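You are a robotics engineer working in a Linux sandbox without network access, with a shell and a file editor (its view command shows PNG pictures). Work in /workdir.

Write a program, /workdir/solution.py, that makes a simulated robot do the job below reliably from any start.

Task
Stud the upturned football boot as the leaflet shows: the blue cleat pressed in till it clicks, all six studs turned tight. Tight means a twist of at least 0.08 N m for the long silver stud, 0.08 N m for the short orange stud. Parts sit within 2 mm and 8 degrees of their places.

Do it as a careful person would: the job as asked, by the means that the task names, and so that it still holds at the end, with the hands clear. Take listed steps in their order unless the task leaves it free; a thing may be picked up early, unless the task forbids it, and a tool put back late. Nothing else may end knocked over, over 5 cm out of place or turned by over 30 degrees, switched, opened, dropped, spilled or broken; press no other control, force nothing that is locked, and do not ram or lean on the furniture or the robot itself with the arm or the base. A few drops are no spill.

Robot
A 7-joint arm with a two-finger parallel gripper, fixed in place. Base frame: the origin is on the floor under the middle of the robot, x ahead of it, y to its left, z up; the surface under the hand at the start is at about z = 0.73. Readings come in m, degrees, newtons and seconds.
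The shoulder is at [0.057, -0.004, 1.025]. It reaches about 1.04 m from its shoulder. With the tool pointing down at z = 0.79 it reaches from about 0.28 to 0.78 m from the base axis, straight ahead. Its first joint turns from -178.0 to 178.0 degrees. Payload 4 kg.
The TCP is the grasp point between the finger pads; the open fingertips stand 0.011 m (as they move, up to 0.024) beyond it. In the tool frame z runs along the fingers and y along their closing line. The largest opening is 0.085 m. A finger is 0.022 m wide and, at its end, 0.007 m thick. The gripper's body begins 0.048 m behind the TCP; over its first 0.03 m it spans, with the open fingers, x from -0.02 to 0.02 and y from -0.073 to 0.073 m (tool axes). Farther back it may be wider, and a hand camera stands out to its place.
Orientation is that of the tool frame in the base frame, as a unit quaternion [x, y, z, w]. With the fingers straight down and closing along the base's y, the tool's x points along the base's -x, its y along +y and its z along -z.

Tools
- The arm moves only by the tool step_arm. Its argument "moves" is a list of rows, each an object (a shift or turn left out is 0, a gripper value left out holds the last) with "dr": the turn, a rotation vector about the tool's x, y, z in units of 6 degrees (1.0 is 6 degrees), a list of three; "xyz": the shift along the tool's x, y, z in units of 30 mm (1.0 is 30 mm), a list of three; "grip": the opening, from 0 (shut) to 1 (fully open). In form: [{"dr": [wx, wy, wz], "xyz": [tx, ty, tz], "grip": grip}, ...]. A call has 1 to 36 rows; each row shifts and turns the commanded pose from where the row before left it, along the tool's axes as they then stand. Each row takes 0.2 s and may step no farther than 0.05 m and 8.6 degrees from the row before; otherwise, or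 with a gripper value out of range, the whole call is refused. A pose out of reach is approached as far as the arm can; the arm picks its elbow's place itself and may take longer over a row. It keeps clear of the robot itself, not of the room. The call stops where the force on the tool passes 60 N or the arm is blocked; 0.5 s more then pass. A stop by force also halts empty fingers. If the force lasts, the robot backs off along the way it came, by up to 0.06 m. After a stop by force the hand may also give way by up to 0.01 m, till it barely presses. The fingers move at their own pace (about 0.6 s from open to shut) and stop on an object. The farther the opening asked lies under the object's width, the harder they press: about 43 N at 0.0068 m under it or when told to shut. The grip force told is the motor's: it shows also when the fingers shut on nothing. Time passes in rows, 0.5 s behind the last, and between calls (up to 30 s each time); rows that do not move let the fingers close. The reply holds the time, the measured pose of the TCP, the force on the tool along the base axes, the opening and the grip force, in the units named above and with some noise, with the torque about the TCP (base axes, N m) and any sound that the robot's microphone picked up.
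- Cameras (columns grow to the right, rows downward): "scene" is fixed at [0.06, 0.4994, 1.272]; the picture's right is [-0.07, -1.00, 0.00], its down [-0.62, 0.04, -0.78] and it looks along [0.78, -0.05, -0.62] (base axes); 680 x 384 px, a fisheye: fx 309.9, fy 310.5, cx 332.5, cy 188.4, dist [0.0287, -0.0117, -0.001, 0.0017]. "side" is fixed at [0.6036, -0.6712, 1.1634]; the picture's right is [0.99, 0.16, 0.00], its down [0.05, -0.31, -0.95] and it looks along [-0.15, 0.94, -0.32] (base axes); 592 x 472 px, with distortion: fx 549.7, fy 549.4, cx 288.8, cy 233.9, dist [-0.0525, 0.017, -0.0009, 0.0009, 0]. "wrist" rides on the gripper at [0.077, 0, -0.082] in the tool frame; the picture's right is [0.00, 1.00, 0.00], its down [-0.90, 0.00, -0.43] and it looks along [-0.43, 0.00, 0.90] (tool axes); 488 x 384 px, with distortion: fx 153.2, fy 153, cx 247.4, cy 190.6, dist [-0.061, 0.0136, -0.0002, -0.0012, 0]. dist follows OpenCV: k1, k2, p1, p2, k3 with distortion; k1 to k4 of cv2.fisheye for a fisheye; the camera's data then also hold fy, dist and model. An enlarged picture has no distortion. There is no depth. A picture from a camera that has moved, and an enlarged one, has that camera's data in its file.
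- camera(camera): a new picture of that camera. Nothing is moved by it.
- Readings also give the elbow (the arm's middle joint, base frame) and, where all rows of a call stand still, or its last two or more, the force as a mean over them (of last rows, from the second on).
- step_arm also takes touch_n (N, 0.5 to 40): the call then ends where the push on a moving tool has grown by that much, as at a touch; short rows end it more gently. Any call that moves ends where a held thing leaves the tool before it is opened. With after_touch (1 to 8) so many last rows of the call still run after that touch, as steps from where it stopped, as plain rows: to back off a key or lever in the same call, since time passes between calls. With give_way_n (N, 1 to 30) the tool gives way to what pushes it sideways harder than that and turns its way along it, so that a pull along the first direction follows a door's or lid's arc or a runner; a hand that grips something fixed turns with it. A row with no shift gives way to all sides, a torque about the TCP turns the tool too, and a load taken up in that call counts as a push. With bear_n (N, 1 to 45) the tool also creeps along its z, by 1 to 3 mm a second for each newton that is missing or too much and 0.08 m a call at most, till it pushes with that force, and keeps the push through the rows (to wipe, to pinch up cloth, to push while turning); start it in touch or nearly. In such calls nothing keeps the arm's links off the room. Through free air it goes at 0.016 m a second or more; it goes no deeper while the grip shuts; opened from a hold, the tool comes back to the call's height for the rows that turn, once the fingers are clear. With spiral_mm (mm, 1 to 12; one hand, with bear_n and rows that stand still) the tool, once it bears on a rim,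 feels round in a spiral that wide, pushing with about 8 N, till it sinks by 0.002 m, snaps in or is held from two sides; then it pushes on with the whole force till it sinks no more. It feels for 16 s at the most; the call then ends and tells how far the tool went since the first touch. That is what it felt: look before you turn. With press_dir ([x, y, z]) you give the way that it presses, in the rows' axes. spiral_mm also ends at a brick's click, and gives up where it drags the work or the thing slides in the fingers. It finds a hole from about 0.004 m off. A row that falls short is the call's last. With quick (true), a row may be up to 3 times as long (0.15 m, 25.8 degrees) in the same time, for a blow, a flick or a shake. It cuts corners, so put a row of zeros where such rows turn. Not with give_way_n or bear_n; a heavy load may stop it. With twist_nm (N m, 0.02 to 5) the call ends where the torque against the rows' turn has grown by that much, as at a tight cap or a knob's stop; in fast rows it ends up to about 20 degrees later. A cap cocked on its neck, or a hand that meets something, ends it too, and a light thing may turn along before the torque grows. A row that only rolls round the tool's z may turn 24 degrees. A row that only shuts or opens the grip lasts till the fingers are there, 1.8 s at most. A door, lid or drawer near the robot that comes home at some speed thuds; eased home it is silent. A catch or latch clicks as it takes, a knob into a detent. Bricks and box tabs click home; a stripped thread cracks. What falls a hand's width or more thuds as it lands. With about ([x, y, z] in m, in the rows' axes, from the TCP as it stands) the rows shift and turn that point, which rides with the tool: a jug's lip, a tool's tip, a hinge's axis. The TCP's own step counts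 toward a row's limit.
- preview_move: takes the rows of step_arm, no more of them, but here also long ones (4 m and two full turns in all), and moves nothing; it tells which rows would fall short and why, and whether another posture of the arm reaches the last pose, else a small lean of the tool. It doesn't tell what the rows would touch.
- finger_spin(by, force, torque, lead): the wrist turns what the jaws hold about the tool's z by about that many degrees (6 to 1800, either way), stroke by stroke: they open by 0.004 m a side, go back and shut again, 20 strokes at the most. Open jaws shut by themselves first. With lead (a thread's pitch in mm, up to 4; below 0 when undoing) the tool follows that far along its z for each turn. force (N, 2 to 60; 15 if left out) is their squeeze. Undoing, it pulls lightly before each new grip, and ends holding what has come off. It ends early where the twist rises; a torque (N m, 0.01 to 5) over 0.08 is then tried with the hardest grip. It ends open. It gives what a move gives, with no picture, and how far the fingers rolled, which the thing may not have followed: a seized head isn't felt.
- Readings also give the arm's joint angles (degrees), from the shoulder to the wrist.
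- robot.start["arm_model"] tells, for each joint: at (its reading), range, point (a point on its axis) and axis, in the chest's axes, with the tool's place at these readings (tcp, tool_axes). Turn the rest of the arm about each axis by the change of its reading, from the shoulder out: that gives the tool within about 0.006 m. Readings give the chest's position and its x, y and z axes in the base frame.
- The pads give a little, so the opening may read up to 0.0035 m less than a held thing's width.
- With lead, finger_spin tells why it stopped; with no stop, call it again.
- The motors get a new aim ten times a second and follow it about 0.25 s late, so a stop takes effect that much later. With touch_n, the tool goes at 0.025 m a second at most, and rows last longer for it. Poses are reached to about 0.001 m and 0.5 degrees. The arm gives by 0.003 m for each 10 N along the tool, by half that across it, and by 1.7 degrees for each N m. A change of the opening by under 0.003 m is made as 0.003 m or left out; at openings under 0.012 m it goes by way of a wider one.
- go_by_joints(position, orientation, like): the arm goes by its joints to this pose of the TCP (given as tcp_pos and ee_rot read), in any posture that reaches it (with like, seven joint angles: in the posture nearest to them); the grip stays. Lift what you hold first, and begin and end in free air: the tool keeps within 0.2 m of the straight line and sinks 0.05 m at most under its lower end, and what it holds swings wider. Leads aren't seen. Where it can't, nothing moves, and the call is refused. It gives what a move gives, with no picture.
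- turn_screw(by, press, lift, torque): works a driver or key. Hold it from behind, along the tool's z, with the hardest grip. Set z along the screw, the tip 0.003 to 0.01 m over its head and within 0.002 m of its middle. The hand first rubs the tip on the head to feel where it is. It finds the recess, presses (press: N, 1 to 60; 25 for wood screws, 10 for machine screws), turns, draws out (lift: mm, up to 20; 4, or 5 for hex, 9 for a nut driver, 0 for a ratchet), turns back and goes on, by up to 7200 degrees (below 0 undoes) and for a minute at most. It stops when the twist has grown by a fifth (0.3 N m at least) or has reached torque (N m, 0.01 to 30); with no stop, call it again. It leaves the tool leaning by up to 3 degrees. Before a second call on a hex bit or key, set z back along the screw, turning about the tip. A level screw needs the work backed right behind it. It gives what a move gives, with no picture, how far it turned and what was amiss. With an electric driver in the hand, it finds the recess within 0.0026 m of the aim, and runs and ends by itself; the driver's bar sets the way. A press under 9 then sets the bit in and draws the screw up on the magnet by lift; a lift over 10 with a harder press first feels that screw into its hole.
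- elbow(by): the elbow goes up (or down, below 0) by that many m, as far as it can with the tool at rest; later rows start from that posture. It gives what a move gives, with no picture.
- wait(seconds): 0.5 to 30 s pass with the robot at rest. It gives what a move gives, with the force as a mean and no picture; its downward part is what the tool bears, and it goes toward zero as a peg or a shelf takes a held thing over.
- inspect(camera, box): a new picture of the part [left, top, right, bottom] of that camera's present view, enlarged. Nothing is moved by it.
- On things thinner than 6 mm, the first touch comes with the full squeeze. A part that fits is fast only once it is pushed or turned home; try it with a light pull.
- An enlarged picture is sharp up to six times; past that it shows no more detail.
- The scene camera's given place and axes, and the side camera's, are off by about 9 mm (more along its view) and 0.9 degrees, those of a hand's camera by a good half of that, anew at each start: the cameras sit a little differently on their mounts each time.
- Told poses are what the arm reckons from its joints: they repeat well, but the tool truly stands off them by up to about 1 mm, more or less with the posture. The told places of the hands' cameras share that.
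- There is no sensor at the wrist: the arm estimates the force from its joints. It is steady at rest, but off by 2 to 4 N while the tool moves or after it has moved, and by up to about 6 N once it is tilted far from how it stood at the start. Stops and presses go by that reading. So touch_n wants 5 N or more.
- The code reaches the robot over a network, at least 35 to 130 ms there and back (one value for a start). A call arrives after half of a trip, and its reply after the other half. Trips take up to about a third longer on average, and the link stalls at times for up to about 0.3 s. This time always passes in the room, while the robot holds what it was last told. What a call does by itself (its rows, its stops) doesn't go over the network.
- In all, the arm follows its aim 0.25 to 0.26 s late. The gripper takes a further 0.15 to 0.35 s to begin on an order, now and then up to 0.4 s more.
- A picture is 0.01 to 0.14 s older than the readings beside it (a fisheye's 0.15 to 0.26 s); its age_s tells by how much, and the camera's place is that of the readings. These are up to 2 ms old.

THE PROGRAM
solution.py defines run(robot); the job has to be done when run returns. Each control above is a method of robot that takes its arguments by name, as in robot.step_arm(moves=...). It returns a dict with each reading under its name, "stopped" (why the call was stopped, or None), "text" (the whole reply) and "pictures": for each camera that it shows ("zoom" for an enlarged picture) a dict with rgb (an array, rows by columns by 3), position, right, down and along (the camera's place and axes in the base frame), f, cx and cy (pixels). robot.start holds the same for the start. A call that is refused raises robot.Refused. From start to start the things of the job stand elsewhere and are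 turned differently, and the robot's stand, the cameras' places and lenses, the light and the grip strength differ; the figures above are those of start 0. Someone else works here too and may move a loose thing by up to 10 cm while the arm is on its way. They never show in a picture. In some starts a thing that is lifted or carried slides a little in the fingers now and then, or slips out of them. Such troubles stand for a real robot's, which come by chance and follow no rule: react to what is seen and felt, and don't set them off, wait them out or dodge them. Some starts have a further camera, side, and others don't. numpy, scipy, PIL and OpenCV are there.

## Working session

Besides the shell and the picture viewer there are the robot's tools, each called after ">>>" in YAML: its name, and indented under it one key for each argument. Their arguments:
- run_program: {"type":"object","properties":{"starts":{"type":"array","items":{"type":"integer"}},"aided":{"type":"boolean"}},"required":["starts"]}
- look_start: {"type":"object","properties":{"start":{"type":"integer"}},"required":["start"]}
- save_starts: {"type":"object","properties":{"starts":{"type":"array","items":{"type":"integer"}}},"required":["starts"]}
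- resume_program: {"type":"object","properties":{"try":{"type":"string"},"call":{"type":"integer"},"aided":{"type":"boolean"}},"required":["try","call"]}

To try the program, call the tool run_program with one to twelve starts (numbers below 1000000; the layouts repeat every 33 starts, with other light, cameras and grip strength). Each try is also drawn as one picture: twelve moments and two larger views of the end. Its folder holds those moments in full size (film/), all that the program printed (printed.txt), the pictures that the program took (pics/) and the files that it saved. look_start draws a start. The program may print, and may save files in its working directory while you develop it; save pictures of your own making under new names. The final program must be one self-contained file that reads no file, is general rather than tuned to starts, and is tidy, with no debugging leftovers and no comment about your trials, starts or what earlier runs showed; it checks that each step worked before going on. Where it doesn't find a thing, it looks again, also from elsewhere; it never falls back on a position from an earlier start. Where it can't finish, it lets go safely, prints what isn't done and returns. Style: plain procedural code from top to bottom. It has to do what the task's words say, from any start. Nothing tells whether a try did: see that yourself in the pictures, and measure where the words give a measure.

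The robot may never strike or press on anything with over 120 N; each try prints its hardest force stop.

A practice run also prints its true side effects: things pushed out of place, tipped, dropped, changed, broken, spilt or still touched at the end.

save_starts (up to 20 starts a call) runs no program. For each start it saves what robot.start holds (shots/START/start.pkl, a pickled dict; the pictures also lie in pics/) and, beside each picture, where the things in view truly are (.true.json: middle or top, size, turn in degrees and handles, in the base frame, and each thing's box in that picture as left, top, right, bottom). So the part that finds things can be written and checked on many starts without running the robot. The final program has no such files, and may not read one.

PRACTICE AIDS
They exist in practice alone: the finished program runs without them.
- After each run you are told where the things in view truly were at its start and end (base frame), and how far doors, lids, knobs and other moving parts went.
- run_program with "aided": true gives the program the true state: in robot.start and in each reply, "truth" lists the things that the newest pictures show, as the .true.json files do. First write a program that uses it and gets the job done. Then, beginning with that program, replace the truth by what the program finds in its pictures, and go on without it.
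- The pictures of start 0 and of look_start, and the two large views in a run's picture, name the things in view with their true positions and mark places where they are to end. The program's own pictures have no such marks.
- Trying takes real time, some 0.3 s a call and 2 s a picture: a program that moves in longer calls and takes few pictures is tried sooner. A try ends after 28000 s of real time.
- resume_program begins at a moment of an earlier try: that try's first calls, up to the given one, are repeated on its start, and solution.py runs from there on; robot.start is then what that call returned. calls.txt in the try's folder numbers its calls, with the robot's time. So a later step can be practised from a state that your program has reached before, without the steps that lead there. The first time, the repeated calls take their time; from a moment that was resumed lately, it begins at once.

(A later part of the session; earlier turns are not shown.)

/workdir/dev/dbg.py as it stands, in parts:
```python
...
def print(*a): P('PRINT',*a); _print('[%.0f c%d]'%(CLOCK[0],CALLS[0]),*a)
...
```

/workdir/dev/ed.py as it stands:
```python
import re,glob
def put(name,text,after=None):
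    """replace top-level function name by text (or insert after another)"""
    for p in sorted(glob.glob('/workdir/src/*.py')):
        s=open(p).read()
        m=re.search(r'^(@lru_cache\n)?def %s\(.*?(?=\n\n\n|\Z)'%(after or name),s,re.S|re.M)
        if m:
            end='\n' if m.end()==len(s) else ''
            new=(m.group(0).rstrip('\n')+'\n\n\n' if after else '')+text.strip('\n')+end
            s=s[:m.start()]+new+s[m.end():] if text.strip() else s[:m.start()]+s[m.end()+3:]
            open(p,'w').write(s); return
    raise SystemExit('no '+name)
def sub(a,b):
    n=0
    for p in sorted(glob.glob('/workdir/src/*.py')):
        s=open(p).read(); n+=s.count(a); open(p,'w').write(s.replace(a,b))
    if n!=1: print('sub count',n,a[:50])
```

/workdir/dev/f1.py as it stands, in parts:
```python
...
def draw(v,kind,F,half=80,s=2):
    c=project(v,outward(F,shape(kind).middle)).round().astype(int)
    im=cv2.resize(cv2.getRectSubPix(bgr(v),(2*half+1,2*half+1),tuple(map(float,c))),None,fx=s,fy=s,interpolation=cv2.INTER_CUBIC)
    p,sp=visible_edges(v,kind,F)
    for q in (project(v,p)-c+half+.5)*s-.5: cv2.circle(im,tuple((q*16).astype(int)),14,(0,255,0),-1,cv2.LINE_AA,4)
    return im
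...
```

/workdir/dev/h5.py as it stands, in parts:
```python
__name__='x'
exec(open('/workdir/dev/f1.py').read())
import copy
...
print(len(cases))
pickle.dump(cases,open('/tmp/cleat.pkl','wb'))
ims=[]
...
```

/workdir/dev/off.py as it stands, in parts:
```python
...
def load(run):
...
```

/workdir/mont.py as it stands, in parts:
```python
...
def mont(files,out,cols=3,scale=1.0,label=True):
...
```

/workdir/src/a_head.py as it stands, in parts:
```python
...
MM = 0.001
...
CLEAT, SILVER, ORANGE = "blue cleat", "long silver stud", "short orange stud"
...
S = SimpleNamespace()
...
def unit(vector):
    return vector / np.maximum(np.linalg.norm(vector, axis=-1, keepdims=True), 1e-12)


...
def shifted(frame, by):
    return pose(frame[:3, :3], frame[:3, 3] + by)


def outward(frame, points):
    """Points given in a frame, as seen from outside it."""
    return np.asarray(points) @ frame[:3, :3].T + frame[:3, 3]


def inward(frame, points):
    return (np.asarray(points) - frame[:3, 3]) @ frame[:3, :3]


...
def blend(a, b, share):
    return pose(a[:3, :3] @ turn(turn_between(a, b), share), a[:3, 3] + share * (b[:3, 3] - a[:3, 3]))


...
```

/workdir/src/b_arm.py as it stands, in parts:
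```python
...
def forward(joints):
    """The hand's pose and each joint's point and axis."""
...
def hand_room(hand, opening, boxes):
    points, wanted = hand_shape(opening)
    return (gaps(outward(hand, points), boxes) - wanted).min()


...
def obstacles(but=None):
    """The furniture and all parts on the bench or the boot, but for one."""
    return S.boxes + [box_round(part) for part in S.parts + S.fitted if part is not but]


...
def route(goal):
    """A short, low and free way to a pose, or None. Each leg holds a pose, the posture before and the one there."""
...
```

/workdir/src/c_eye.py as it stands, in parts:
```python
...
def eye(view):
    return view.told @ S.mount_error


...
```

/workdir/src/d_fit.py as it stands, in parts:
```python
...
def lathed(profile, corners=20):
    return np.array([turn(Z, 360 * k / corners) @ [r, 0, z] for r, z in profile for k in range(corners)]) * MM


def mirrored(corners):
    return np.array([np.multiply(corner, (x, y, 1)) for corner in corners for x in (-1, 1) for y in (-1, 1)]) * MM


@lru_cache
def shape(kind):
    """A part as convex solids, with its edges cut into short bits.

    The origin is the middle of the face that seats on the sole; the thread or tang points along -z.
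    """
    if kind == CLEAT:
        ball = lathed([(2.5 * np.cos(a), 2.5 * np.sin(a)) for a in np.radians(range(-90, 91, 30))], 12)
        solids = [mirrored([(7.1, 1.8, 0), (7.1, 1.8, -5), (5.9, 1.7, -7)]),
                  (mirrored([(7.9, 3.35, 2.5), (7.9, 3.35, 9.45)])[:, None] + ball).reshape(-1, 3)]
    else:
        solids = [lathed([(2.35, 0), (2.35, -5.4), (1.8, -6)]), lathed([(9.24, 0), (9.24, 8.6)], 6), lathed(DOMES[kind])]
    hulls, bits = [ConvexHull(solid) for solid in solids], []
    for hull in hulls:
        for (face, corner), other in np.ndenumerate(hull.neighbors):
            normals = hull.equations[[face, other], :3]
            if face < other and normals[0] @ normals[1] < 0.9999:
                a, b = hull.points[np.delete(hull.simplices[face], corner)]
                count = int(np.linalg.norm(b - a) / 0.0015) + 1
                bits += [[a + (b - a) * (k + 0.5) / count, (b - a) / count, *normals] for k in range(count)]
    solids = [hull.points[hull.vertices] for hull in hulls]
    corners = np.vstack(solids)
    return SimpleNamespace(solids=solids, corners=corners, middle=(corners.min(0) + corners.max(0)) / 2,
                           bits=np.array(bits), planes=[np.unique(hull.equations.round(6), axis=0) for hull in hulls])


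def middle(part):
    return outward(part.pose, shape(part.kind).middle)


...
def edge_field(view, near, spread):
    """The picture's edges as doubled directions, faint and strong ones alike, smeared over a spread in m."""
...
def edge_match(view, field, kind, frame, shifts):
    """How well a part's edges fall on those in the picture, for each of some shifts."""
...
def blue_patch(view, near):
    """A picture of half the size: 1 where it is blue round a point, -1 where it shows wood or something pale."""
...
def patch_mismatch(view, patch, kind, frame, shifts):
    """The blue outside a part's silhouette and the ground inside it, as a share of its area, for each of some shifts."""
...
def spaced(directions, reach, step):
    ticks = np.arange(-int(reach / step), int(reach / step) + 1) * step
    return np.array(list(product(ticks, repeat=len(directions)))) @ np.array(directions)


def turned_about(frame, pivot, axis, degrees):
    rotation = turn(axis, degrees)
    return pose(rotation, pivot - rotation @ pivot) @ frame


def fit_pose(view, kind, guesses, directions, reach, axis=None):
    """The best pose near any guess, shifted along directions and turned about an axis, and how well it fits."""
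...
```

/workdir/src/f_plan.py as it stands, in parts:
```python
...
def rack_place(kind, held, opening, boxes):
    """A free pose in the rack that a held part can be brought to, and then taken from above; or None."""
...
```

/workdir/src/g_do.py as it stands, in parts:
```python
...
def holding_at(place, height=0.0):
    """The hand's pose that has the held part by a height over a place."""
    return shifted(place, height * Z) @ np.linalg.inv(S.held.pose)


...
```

View /workdir/v/a.png

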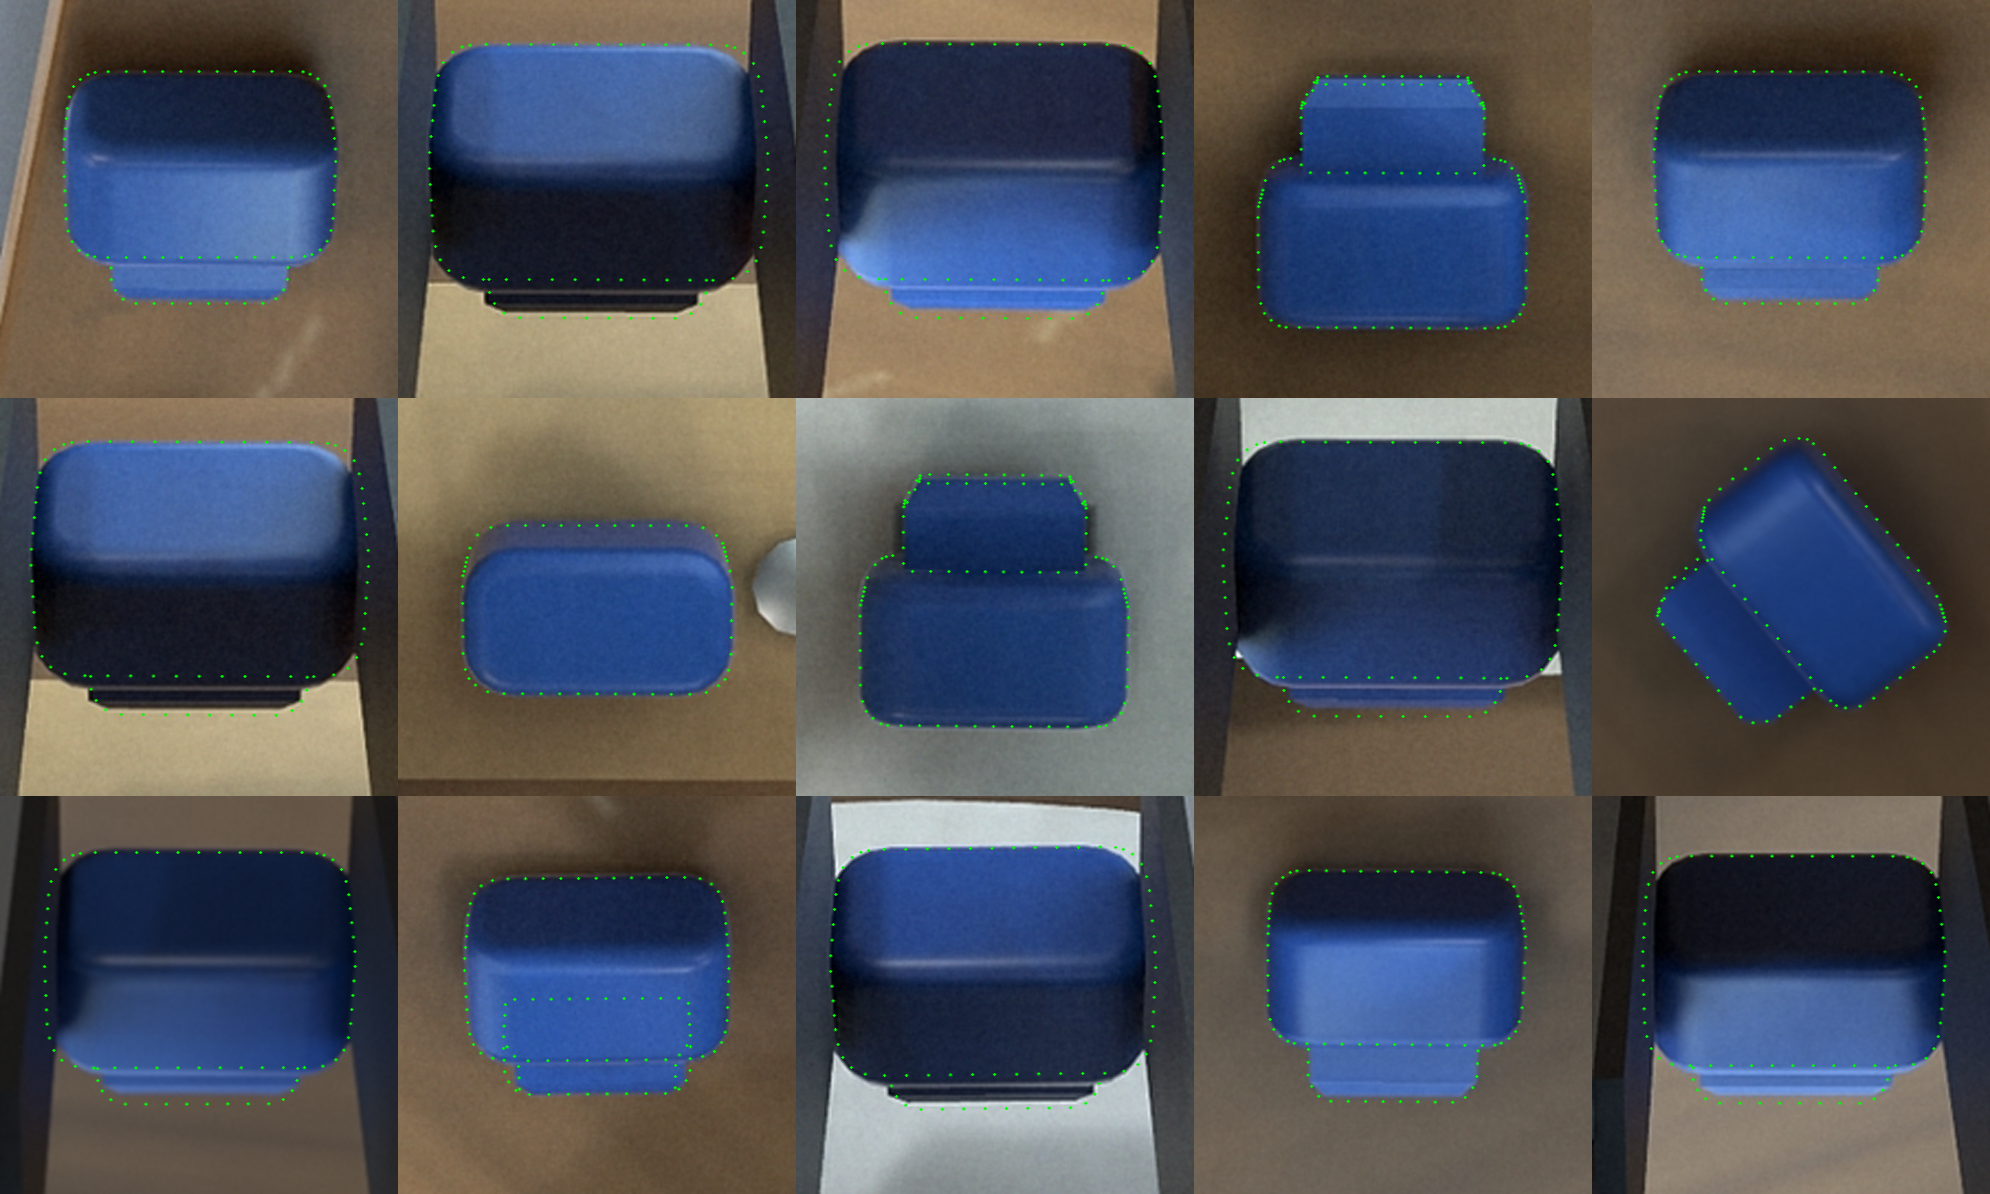

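```bash
cd /workdir && cat > dev/h6.py <<'E'
__name__='x'
exec(open('/workdir/dev/f1.py').read())
import inspect as I_
cases=pickle.load(open('/tmp/cleat.pkl','rb'))
src=open('/workdir/src/d_fit.py').read()
a=src.index('@lru_cache\ndef shape'); b=src.index('def middle(')
body=src[a:b]
i=body.index('        ball ='); j=body.index('    else:')
body=body[:i]+'''        A,B,R,H,bt,bb,tp,tl,tt,te,tle=PAR
        post=lathed([(R-bb,0),(R-.3*bb,.3*bb),(R,bb),(R-tp,H-bt),(R-tp-.3*bt,H-.3*bt),(R-tp-bt,H)],16)
        solids=[mirrored([(tl,tt,0),(tl,tt,-5),(tle,te,-7)]),(mirrored([(A-R,B-R,0)])[:,None]+post).reshape(-1,3)]
'''+body[j:]
exec(body)
PAR=np.array([10.4,5.9,3.4,12,1.3,.8,0.05,7.1,1.7,1.2,5.9])
pre=[]
for run,st,v,F,t in cases:
    vars(S).update(st); d=[eye(v)[:3,0],eye(v)[:3,1]]
    F=fit_pose(v,CLEAT,[F],d,.002)[0]; near=outward(F,shape(CLEAT).middle)
    pre.append([st,v,F,edge_field(v,near,.00012),spaced(d,.00051,.00007),t])
def total(show=False):
    shape.cache_clear(); out=[]
    for c in pre:
        st,v,F,field,sh,t=c; vars(S).update(st)
        s=edge_match(v,field,CLEAT,F,sh); out.append(s.max())
        if show: c[2]=shifted(F,sh[s.argmax()])
    if show: print(np.array(out))
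    return np.mean(out)
best=total(True)
for step in (.3,.2,.15,.1,.1,.05):
    for k in range(len(PAR)):
        for sg in (1,-1):
            while True:
                PAR[k]+=sg*step; s=total() if PAR[k]>=0 else 0
                if s>best: best=s
                else: PAR[k]-=sg*step; break
    print(step,PAR,best); best=total(True)
E
OMP_NUM_THREADS=1 timeout 560 python3 dev/h6.py
```

```text
[0.79 0.74 0.59 0.88 0.66 0.65 1.2  1.22 0.97 0.68 0.59 0.92 1.17 0.78 1.11 0.97 0.71 0.8  1.07 0.97 0.66 0.71 0.8  0.76 0.78 0.96 0.77 0.89 0.76 0.62]
0.3 [10.1   6.2   3.4  12.    1.    1.4   0.05  7.1   2.3   1.2   5.9 ] 0.915352549588344
[0.76 0.97 0.87 0.87 0.95 0.72 1.19 1.21 0.9  0.91 0.84 0.92 1.06 1.12 1.05 1.04 0.84 0.83 1.06 0.86 0.83 0.93 0.62 0.96 0.97 0.81 0.81 0.83 0.91 0.84]
0.2 [10.1   6.2   3.4  12.    0.8   1.4   0.05  7.1   2.3   1.4   5.9 ] 0.9172115561794701
[0.78 1.   0.88 0.88 0.97 0.7  1.15 1.16 0.91 0.94 0.84 0.92 1.08 1.08 1.   1.03 0.88 0.83 1.04 0.86 0.87 0.9  0.64 0.97 0.94 0.79 0.82 0.82 0.91 0.89]
0.15 [10.1   6.05  3.4  12.    0.65  1.1   0.05  7.1   2.3   1.25  5.75] 0.9284321198515433
[0.76 1.01 0.85 0.88 1.01 0.73 1.14 1.14 0.93 0.97 0.87 0.93 1.11 1.16 0.97 1.04 0.89 0.83 1.04 0.89 0.87 0.94 0.63 1.03 1.   0.79 0.8  0.84 0.92 0.89]
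0.1 [10.1   6.05  3.5  11.9   0.65  1.2   0.05  7.1   2.3   1.35  5.85] 0.931820145703788
[0.77 1.   0.88 0.88 0.97 0.75 1.16 1.18 0.92 0.93 0.85 0.94 1.12 1.2  1.05 1.04 0.88 0.81 1.03 0.86 0.84 0.97 0.66 1.   1.03 0.81 0.81 0.81 0.94 0.86]
0.1 [10.1   6.05  3.4  11.9   0.65  1.2   0.05  7.    2.3   1.35  5.85] 0.9319914005881699
[0.78 1.   0.89 0.89 0.97 0.75 1.15 1.16 0.92 0.93 0.85 0.94 1.12 1.19 1.07 1.05 0.88 0.81 1.02 0.87 0.84 0.96 0.64 1.   1.03 0.8  0.81 0.81 0.94 0.88]
0.05 [10.15  6.05  3.65 11.9   0.65  1.05  0.05  7.05  2.35  1.35  5.85] 0.9373588989868338
[0.78 0.99 0.86 0.89 0.98 0.74 1.16 1.17 0.95 0.94 0.86 0.97 1.16 1.16 1.07 1.07 0.88 0.81 1.05 0.89 0.84 0.95 0.68 1.02 1.02 0.82 0.81 0.84 0.91 0.86]
```

```bash
cd /workdir && cat dev/rs.py; cat > dev/r5.py <<'E'
__name__='x'
exec(open('/workdir/dev/f1.py').read())
exec(open('/workdir/dev/rs.py').read()) if 0 else None
V=load('022_start14'); L=pickle.load(open('/workdir/runs/022_start14/log.pkl','rb'))
print([k for k in L['snaps'] if 280<k[1]<310])
st,a=L['snaps'][('stand_in_rack',295)]; vars(S).update(st)
place=rack_place(S.held.kind,S.held.pose,S.width+.005,obstacles())
way=route(holding_at(place,.026))
print('from',inward(S.rack,S.hand[:3,3])/MM,S.joints)
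for g,a,b in way:
    print(inward(S.rack,g[:3,3])/MM,b)
    for s in np.linspace(0,1,10):
        h=forward(a+s*(b-a))[0]; k=blend(forward(a)[0],g,s)
        print('   ',inward(S.rack,h[:3,3])/MM,round(hand_room(h,S.width,obstacles())/MM),'line',inward(S.rack,k[:3,3])/MM,round(hand_room(k,S.width,obstacles())/MM))
E
OMP_NUM_THREADS=1 python3 dev/r5.py; grep -c REFUSED runs/0{18,19,20,21,22}*/trace.txt
```

```text
__name__='x'
exec(open('/workdir/dev/sim.py').read())
def snapat(run,name,call):
    L=pickle.load(open(f'/workdir/runs/{run}/log.pkl','rb')); vars(S).clear(); vars(S).update(L['S']); st,a=L['snaps'][(name,call)]; vars(S).update(st); S.hand_shapes={}; return a
def hp(h): return (round(wrapped(heading_of(h)-bearing(S.rack[:3,0]))),round(np.degrees(np.arctan2(h[2,0],-h[2,2]))),round(np.degrees(np.arcsin(h[2,1]))))
def show(way):
    for h,_,j in [(S.aim,0,S.joints)]+(way or []): print('  ',(inward(S.rack,h[:3,3])/MM).round(),hp(h),j.round())
[('come_to', 287), ('stand_in_rack', 295), ('survey', 303)]
from [ 58.69 140.33 154.71] [  15.5   60.9    2.6   28.8   -6.3   83.7 -149. ]
[137.85  80.   304.  ] [-14.07  42.39   1.16  97.47  70.83 -65.46 -38.25]
    [ 58.7  140.   154.67] 36 line [ 58.7  140.   154.67] 36
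    [164.7  136.63 150.72] 33 line [ 67.5  133.34 171.26] 48
    [257.   126.06 163.75] 70 line [ 76.29 126.67 187.86] 62
    [326.59 116.07 188.27] 27 line [ 85.08 120.   204.45] 75
    [367.71 111.56 216.92] 40 line [ 93.88 113.34 221.04] 88
    [377.54 113.14 242.91] 64 line [102.67 106.67 237.63] 103
    [355.86 117.24 262.34] 84 line [111.47 100.   254.22] 120
    [304.91 117.52 275.53] 104 line [120.26  93.33 270.82] 139
    [229.61 106.99 287.02] 140 line [129.06  86.67 287.41] 158
    [137.85  80.   304.  ] 179 line [137.85  80.   304.  ] 179
[137.85   3.54  39.97] [-21.83  73.85   2.    97.25  68.63 -80.59  -9.07]
    [137.85  80.   304.  ] 179 line [137.85  80.   304.  ] 179
    [142.92  74.67 272.4 ] 150 line [137.85  71.5  274.66] 153
    [146.71  68.38 241.23] 124 line [137.85  63.01 245.33] 128
    [149.22  61.2  210.55] 101 line [137.85  54.51 215.99] 106
    [150.46  53.2  180.42] 84 line [137.85  46.02 186.65] 89
    [150.42  44.46 150.91] 77 line [137.85  37.52 157.32] 81
    [149.13  35.05 122.05] 80 line [137.85  29.03 127.98] 83
    [146.6   25.05  93.91] 61 line [137.85  20.53  98.64] 64
    [142.83  14.52  66.54] 47 line [137.85  12.03  69.31] 49
    [137.85   3.54  39.97] 24 line [137.85   3.54  39.97] 24
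runs/018_start0/trace.txt:0
runs/018_start1/trace.txt:0
runs/018_start3/trace.txt:0
runs/018_start4/trace.txt:0
runs/018_start6/trace.txt:0
runs/018_start7/trace.txt:0
runs/019_start1/trace.txt:7
runs/019_start6/trace.txt:2
runs/020_start6/trace.txt:0
runs/022_start14/trace.txt:1
runs/022_start24/trace.txt:0
runs/022_start27/trace.txt:0
runs/022_start32/trace.txt:0grep: runs/021*/trace.txt: No such file or directory
```

```bash
cd /workdir && cat > /tmp/e.py <<'E'
exec(open('/workdir/dev/ed.py').read())
sub('''        ball = lathed([(2.5 * np.cos(a), 2.5 * np.sin(a)) for a in np.radians(range(-90, 91, 30))], 12)
        solids = [mirrored([(7.1, 1.8, 0), (7.1, 1.8, -5), (5.9, 1.7, -7)]),
                  (mirrored([(7.9, 3.35, 2.5), (7.9, 3.35, 9.45)])[:, None] + ball).reshape(-1, 3)]
''','''        post = lathed([(2.6, 0), (3.3, 0.3), (3.6, 1), (3.6, 11.1), (3.33, 11.73), (2.7, 12)], 16)
        solids = [mirrored([(7.05, 2.35, 0), (7.05, 2.35, -5), (5.85, 1.35, -7)]),
                  (mirrored([(6.65, 2.42, 0)])[:, None] + post).reshape(-1, 3)]
''')
E
python3 /tmp/e.py; cat > dev/h7.py <<'E'
__name__='x'
exec(open('/workdir/dev/f1.py').read())
cases=pickle.load(open('/tmp/cleat.pkl','rb'))
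for run,st,v,F,t in cases:
    if t!='h': continue
    vars(S).update(st); guess=F; waist,closing=outward(guess,.0045*Z),v.hand[:3,1]
    directions=[unit(np.cross(closing,waist-eye(v)[:3,3])),closing/8]
    print(run[4:],v.id,'a%.0f'%np.degrees(np.arctan2(v.square[0,2],-v.square[2,2])),np.array([fit_pose(v,CLEAT,[turned_about(guess,waist,closing,tilt)],directions,.008)[1] for tilt in (-48,-36,-24,-12,-6,-3,0,3,6,12,24,36,48)]))
E
OMP_NUM_THREADS=1 python3 dev/h7.py; grep -h 'held w' runs/019*/trace.txt runs/022*/trace.txt | grep -vE 'w(20|21|11|12)\.' | python3 -c "
import sys,re
for l in sys.stdin:
    a=re.findall(r' a(-?\d+)',l); s=re.findall(r'a-?\d+ (\d\.\d\d)',l); t=re.findall(r'\), (\d+), (\d+)\)',l)
    print(a,s,t,end=' | ')
"
```

```text
start14 35 a82 [0.53 0.43 0.79 0.71 0.92 1.04 1.14 1.14 1.2  1.04 1.27 0.67 0.55]
start14 36 a82 [0.53 0.36 0.59 0.57 0.82 0.79 1.   0.91 1.17 0.94 1.23 1.03 0.85]
start14 49 a82 [0.6  0.43 0.68 0.72 0.95 1.   1.13 1.09 1.26 1.09 1.29 0.72 0.34]
start14 50 a82 [0.31 0.21 0.39 0.5  0.72 0.68 0.81 0.79 0.93 0.84 1.28 1.01 0.77]
start14 80 a82 [0.62 0.44 0.69 0.74 0.92 0.96 1.08 1.06 1.24 1.08 1.32 0.69 0.33]
start14 81 a82 [0.33 0.4  0.61 0.56 0.81 0.81 1.02 0.94 1.17 0.94 1.22 1.07 0.85]
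start14 84 a15 [0.92 1.5  1.22 1.43 1.69 1.72 1.4  1.18 1.12 1.06 1.18 0.78 0.78]
start14 124 a82 [0.67 0.47 0.8  0.82 0.95 1.09 1.06 1.11 1.31 1.18 1.48 0.86 0.43]
start24 38 a82 [0.39 0.25 0.45 0.51 0.66 0.79 0.79 0.83 0.99 0.87 1.02 0.44 0.1 ]
start24 39 a82 [0.51 0.42 0.71 0.76 0.94 0.89 1.1  1.   1.08 1.06 1.5  0.89 0.54]
start27 46 a82 [0.65 0.59 0.81 0.9  1.02 1.11 1.17 1.12 1.29 1.05 1.1  0.47 0.52]
start27 47 a82 [0.6  0.44 0.71 0.92 1.1  1.07 1.2  1.16 1.39 1.17 1.44 0.96 0.61]
start32 45 a82 [0.45 0.32 0.61 0.66 0.74 0.83 0.93 1.02 1.16 0.98 1.   0.68 0.57]
start32 46 a82 [0.61 0.45 0.72 0.69 0.87 0.85 1.04 0.96 1.04 1.   1.23 0.87 0.42]
['90', '90', '91'] ['1.08', '1.10'] [('90', '90')] | ['90', '90', '89'] ['1.06', '1.09'] [('0', '0')] | ['-0', '-0', '0'] ['1.13', '1.14'] [('0', '0')] | ['90', '90', '90'] ['1.21', '1.23'] [('90', '90')] | ['90', '90', '89'] ['1.10', '1.13'] [('0', '0')] | ['0', '0', '-0'] ['1.12', '1.12'] [('0', '0')] | ['90', '90', '92'] ['1.18', '1.25'] [('104', '104')] | ['90', '90', '90'] ['1.16', '1.16'] [('0', '0')] | ['0', '0', '-0'] ['1.09', '1.10'] [('0', '0')] | ['90', '90', '91'] ['1.21', '1.26'] [('90', '90')] | ['90', '90', '89'] ['1.23', '1.32'] [('0', '0')] | ['-0', '-0', '1'] ['0.95', '0.95'] [('0', '0')] | ['90', '90', '90'] ['1.12', '1.13'] [('90', '90')] | ['90', '90', '88'] ['1.27', '1.33'] [('0', '0')] | ['-0', '-0', '1'] ['1.13', '1.17'] [('0', '0')] | ['90', '90', '90'] ['1.13', '1.15'] [('90', '90')] | ['90', '90', '88'] ['1.24', '1.30'] [('0', '0')] | ['-0', '-0', '1'] ['1.03', '1.04'] [('0', '0')] | ['90', '90', '90'] ['1.27', '1.28'] [('90', '90')] | ['90', '90', '89'] ['1.26', '1.34'] [('0', '0')] | ['0', '0', '1'] ['1.14', '1.20'] [('0', '0')] | ['90', '90', '91'] ['1.25', '1.27'] [('90', '90')] | ['90', '90', '90']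 ['1.31', '1.34'] [('90', '90')] | ['90', '90', '90'] ['1.13', '1.14'] [('0', '0')] | ['30', '30', '31'] ['1.25', '1.28'] [('0', '0')] | ['90', '90', '91'] ['1.31', '1.34'] [('90', '90')] | ['90', '90', '91'] ['1.08', '1.10'] [('0', '0')] | ['-0', '-0', '-1'] ['1.01', '1.05'] [('0', '0')] | ['90', '90', '89'] ['1.28', '1.32'] [('90', '90')] | ['90', '90', '89'] ['1.36', '1.42'] [('0', '0')] | ['-0', '-0', '0'] ['1.10', '1.11'] [('0', '0')] | ['90', '90', '90'] ['1.33', '1.33'] [('90', '90')] | ['90', '90', '89'] ['1.35', '1.42'] [('0', '0')] | ['-0', '-0', '0'] ['1.18', '1.18'] [('0', '0')] | ['90', '90', '90'] ['1.34', '1.34'] [('90', '90')] | ['90', '90', '89'] ['1.31', '1.41'] [('0', '0')] | ['0', '0', '0'] ['1.06', '1.08'] [('1', '0')] | ['90', '90', '89'] ['1.31', '1.33'] [('90', '90')] | ['90', '90', '89'] ['1.39', '1.43'] [('0', '0')] | ['0', '0', '1'] ['1.15', '1.19'] [('0', '0')] | ['90', '90', '91'] ['1.10', '1.10'] [('90', '90')] | ['90', '90', '90'] ['1.06', '1.06'] [('0', '0')] | ['0', '0', '-0'] ['0.86', '0.86'] [('2', '0')] | ['90', '90', '90'] ['1.22', '1.22'] [('90', '90')] | ['90', '90', '89'] ['1.07', '1.07'] [('0', '0')] | ['0', '0', '0'] ['0.96', '0.97'] [('0', '0')] | ['90', '90', '91'] ['1.26', '1.30'] [('90', '90')] | ['90', '90', '89'] ['1.32', '1.33'] [('0', '0')] | ['20', '20', '20'] ['1.22', '1.22'] [('0', '0')] | ['90', '90', '91'] ['1.32', '1.36'] [('90', '90')] | ['90', '90', '90'] ['1.31', '1.32'] [('0', '0')] | ['10', '10', '10'] ['1.05', '1.05'] [('0', '0')] | ['90', '90', '90'] ['1.36', '1.36'] [('90', '90')] | ['90', '90', '89'] ['1.43', '1.50'] [('0', '0')] | ['25', '25', '25'] ['1.21', '1.22'] [('0', '0')] | ['90', '90', '91'] ['1.13', '1.16'] [('90', '90')] | ['90', '90', '89'] ['1.44', '1.51'] [('0', '0')] | ['0', '0', '0'] ['1.23',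 '1.23'] [('0', '0')] | ['90', '90', '90'] ['1.32', '1.34'] [('90', '90')] | ['90', '90', '89'] ['1.43', '1.47'] [('0', '0')] | ['-0', '-0', '0'] ['1.08', '1.09'] [('0', '0')] | ['90', '90', '90'] ['1.33', '1.33'] [('90', '90')] | ['90', '90', '89'] ['1.45', '1.49'] [('0', '0')] | ['-0', '-0', '-1'] ['1.29', '1.29'] [('0', '0')] | ['90', '90', '90'] ['1.20', '1.20'] [('90', '90')] | ['90', '90', '90'] ['1.30', '1.35'] [('0', '0')] | ['20', '20', '21'] ['1.16', '1.17'] [('0', '0')] | ['90', '90', '90'] ['1.23', '1.23'] [('90', '90')] | ['90', '90', '90'] ['1.28', '1.32'] [('0', '0')] | ['10', '10', '10'] ['1.08', '1.09'] [('0', '0')] | ['90', '90', '91'] ['1.17', '1.21'] [('90', '90')] | ['90', '90', '88'] ['1.31', '1.47'] [('0', '0')] | ['25', '25', '25'] ['1.16', '1.16'] [('0', '0')] | ['90', '90', '89'] ['1.26', '1.32'] [('90', '90')] | ['90', '90', '89'] ['1.39', '1.46'] [('0', '0')] | ['-0', '-0', '0'] ['1.19', '1.20'] [('0', '0')] | ['90', '90', '91'] ['1.25', '1.26'] [('90', '90')] | ['90', '90', '89'] ['1.36', '1.50'] [('0', '0')] | ['-0', '-0', '1'] ['0.89', '0.91'] [('0', '0')] | ['90', '90', '91'] ['1.19', '1.24'] [('90', '90')] | ['90', '90', '88'] ['1.34', '1.48'] [('0', '0')] | ['-0', '-0', '0'] ['1.16', '1.16'] [('0', '0')] | 
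```

```bash
cd /workdir && cat > dev/h7.py <<'E'
__name__='x'
exec(open('/workdir/dev/f1.py').read())
cases=pickle.load(open('/tmp/cleat.pkl','rb')); ims=[]
for run,st,v,F,t in cases:
    if t!='h' or (run[9:],v.id) not in (('14',50),('24',38),('14',84)): continue
    vars(S).update(st); guess=F; waist,closing=outward(guess,.0045*Z),v.hand[:3,1]
    directions=[unit(np.cross(closing,waist-eye(v)[:3,3])),closing/8]
    for tilt in ((0,3,6,12,24) if v.id!=84 else (-36,-6,-3,0,24)):
        f,s=fit_pose(v,CLEAT,[turned_about(guess,waist,closing,tilt)],directions,.008); near=outward(guess,shape(CLEAT).middle)
        m=patch_mismatch(v,blue_patch(v,near),CLEAT,f,np.zeros((1,3)))[0]
        im=draw(v,CLEAT,f,85,2.2); cv2.putText(im,f'{tilt} {s:.2f} m{m:.3f}',(4,20),0,.7,(0,255,0),2); ims.append(im)
mont(ims,'v/a.png',5,1)
E
OMP_NUM_THREADS=1 python3 dev/h7.py
```

```text
(no output)
```

View /workdir/v/a.png

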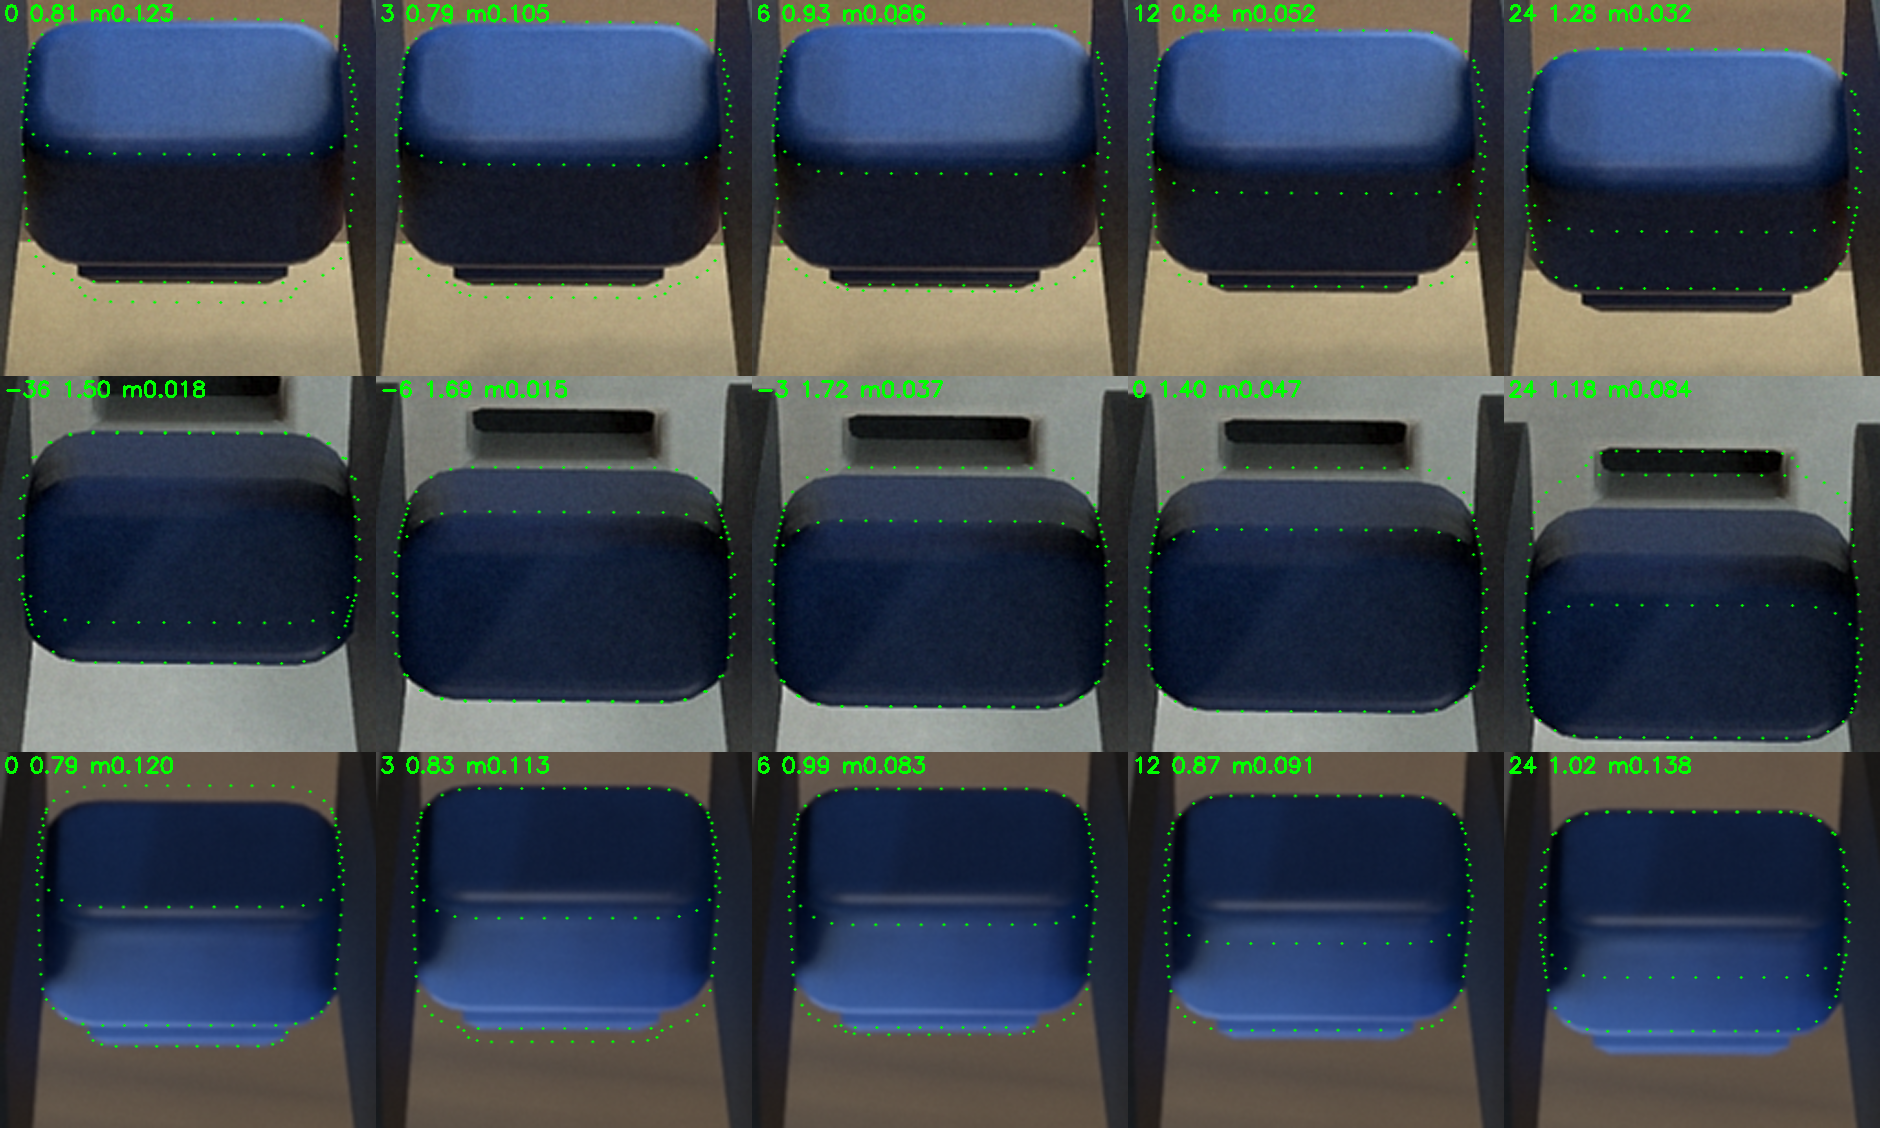

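```bash
cd /workdir && python3 - <<'E'
s=open('dev/h6.py').read()
s=s.replace("body.index('        ball =')","body.index('        post =')")
s=s.replace("post=lathed([(R-bb,0),(R-.3*bb,.3*bb),(R,bb),(R-tp,H-bt),(R-tp-.3*bt,H-.3*bt),(R-tp-bt,H)],16)","aa=np.radians([0,30,60,90]); post=lathed([(R-bb+bb*np.cos(a),bb-bb*np.sin(a)) for a in aa]+[(max(R-tp-bt+bt*np.cos(a),0),H-bt+bt*np.sin(a)) for a in aa],12)")
s=s.replace("PAR=np.array([10.4,5.9,3.4,12,1.3,.8,0.05,7.1,1.7,1.2,5.9])","PAR=np.array(eval(sys.argv[1]))")
s=s.replace("for step in (.3,.2,.15,.1,.1,.05)","for step in (.15,.15,.1,.1,.07,.05)")
s+='''
ims=[]
for st,v,F,*_ in pre[::2][:15]:
    vars(S).update(st); ims.append(draw(v,CLEAT,F,90,2.2))
mont(ims,sys.argv[2],5,1)
'''
open('dev/h6.py','w').write(s)
E
export OMP_NUM_THREADS=1; python3 dev/h6.py "[10.35,5.95,3.2,12,2.0,2.0,0.0,7.1,1.7,1.0,5.9]" v/a.png > /tmp/o1 & python3 dev/h6.py "[10.35,5.95,3.2,12,3.0,1.0,0.0,7.1,2.0,1.3,5.9]" v/b.png > /tmp/o2; wait; tail -n 4 /tmp/o1 /tmp/o2
```

```text
==> /tmp/o1 <==
0.07 [10.15  5.8   3.25 11.85  1.75  2.1   0.    7.1   1.6   0.7   5.9 ] 1.0091102666553027
[0.96 1.1  1.06 1.   1.16 0.87 1.   1.09 0.99 1.09 1.07 0.9  0.87 1.1  1.18 1.12 1.12 0.83 0.87 0.91 0.99 1.03 0.58 1.14 1.21 0.93 1.04 0.89 1.05 1.12]
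0.05 [10.15  5.8   3.3  11.9   1.85  2.    0.    7.05  1.65  0.7   5.9 ] 1.011989489260148
[0.96 1.11 1.08 0.99 1.17 0.89 1.   1.07 0.99 1.09 1.09 0.91 0.87 1.12 1.18 1.12 1.12 0.82 0.89 0.91 0.98 1.03 0.58 1.14 1.23 0.94 1.03 0.88 1.04 1.14]

==> /tmp/o2 <==
0.07 [10.2   5.8   3.37 12.1   3.    1.15  0.    7.    2.15  1.2   5.95] 0.9954104777125888
[0.97 1.11 1.08 1.   1.17 0.86 0.85 0.9  1.01 1.1  1.08 0.91 0.81 1.1  1.   1.09 1.13 0.74 0.9  0.93 0.98 1.01 0.71 1.15 1.22 0.97 1.   0.9  1.03 1.13]
0.05 [10.2   5.8   3.27 12.1   3.    1.2   0.    7.    2.15  1.2   5.95] 0.9970666869171799
[0.97 1.1  1.07 1.   1.18 0.86 0.86 0.9  1.   1.1  1.08 0.91 0.81 1.11 1.01 1.08 1.12 0.74 0.9  0.93 0.98 1.01 0.73 1.16 1.22 0.97 1.   0.91 1.04 1.13]
```

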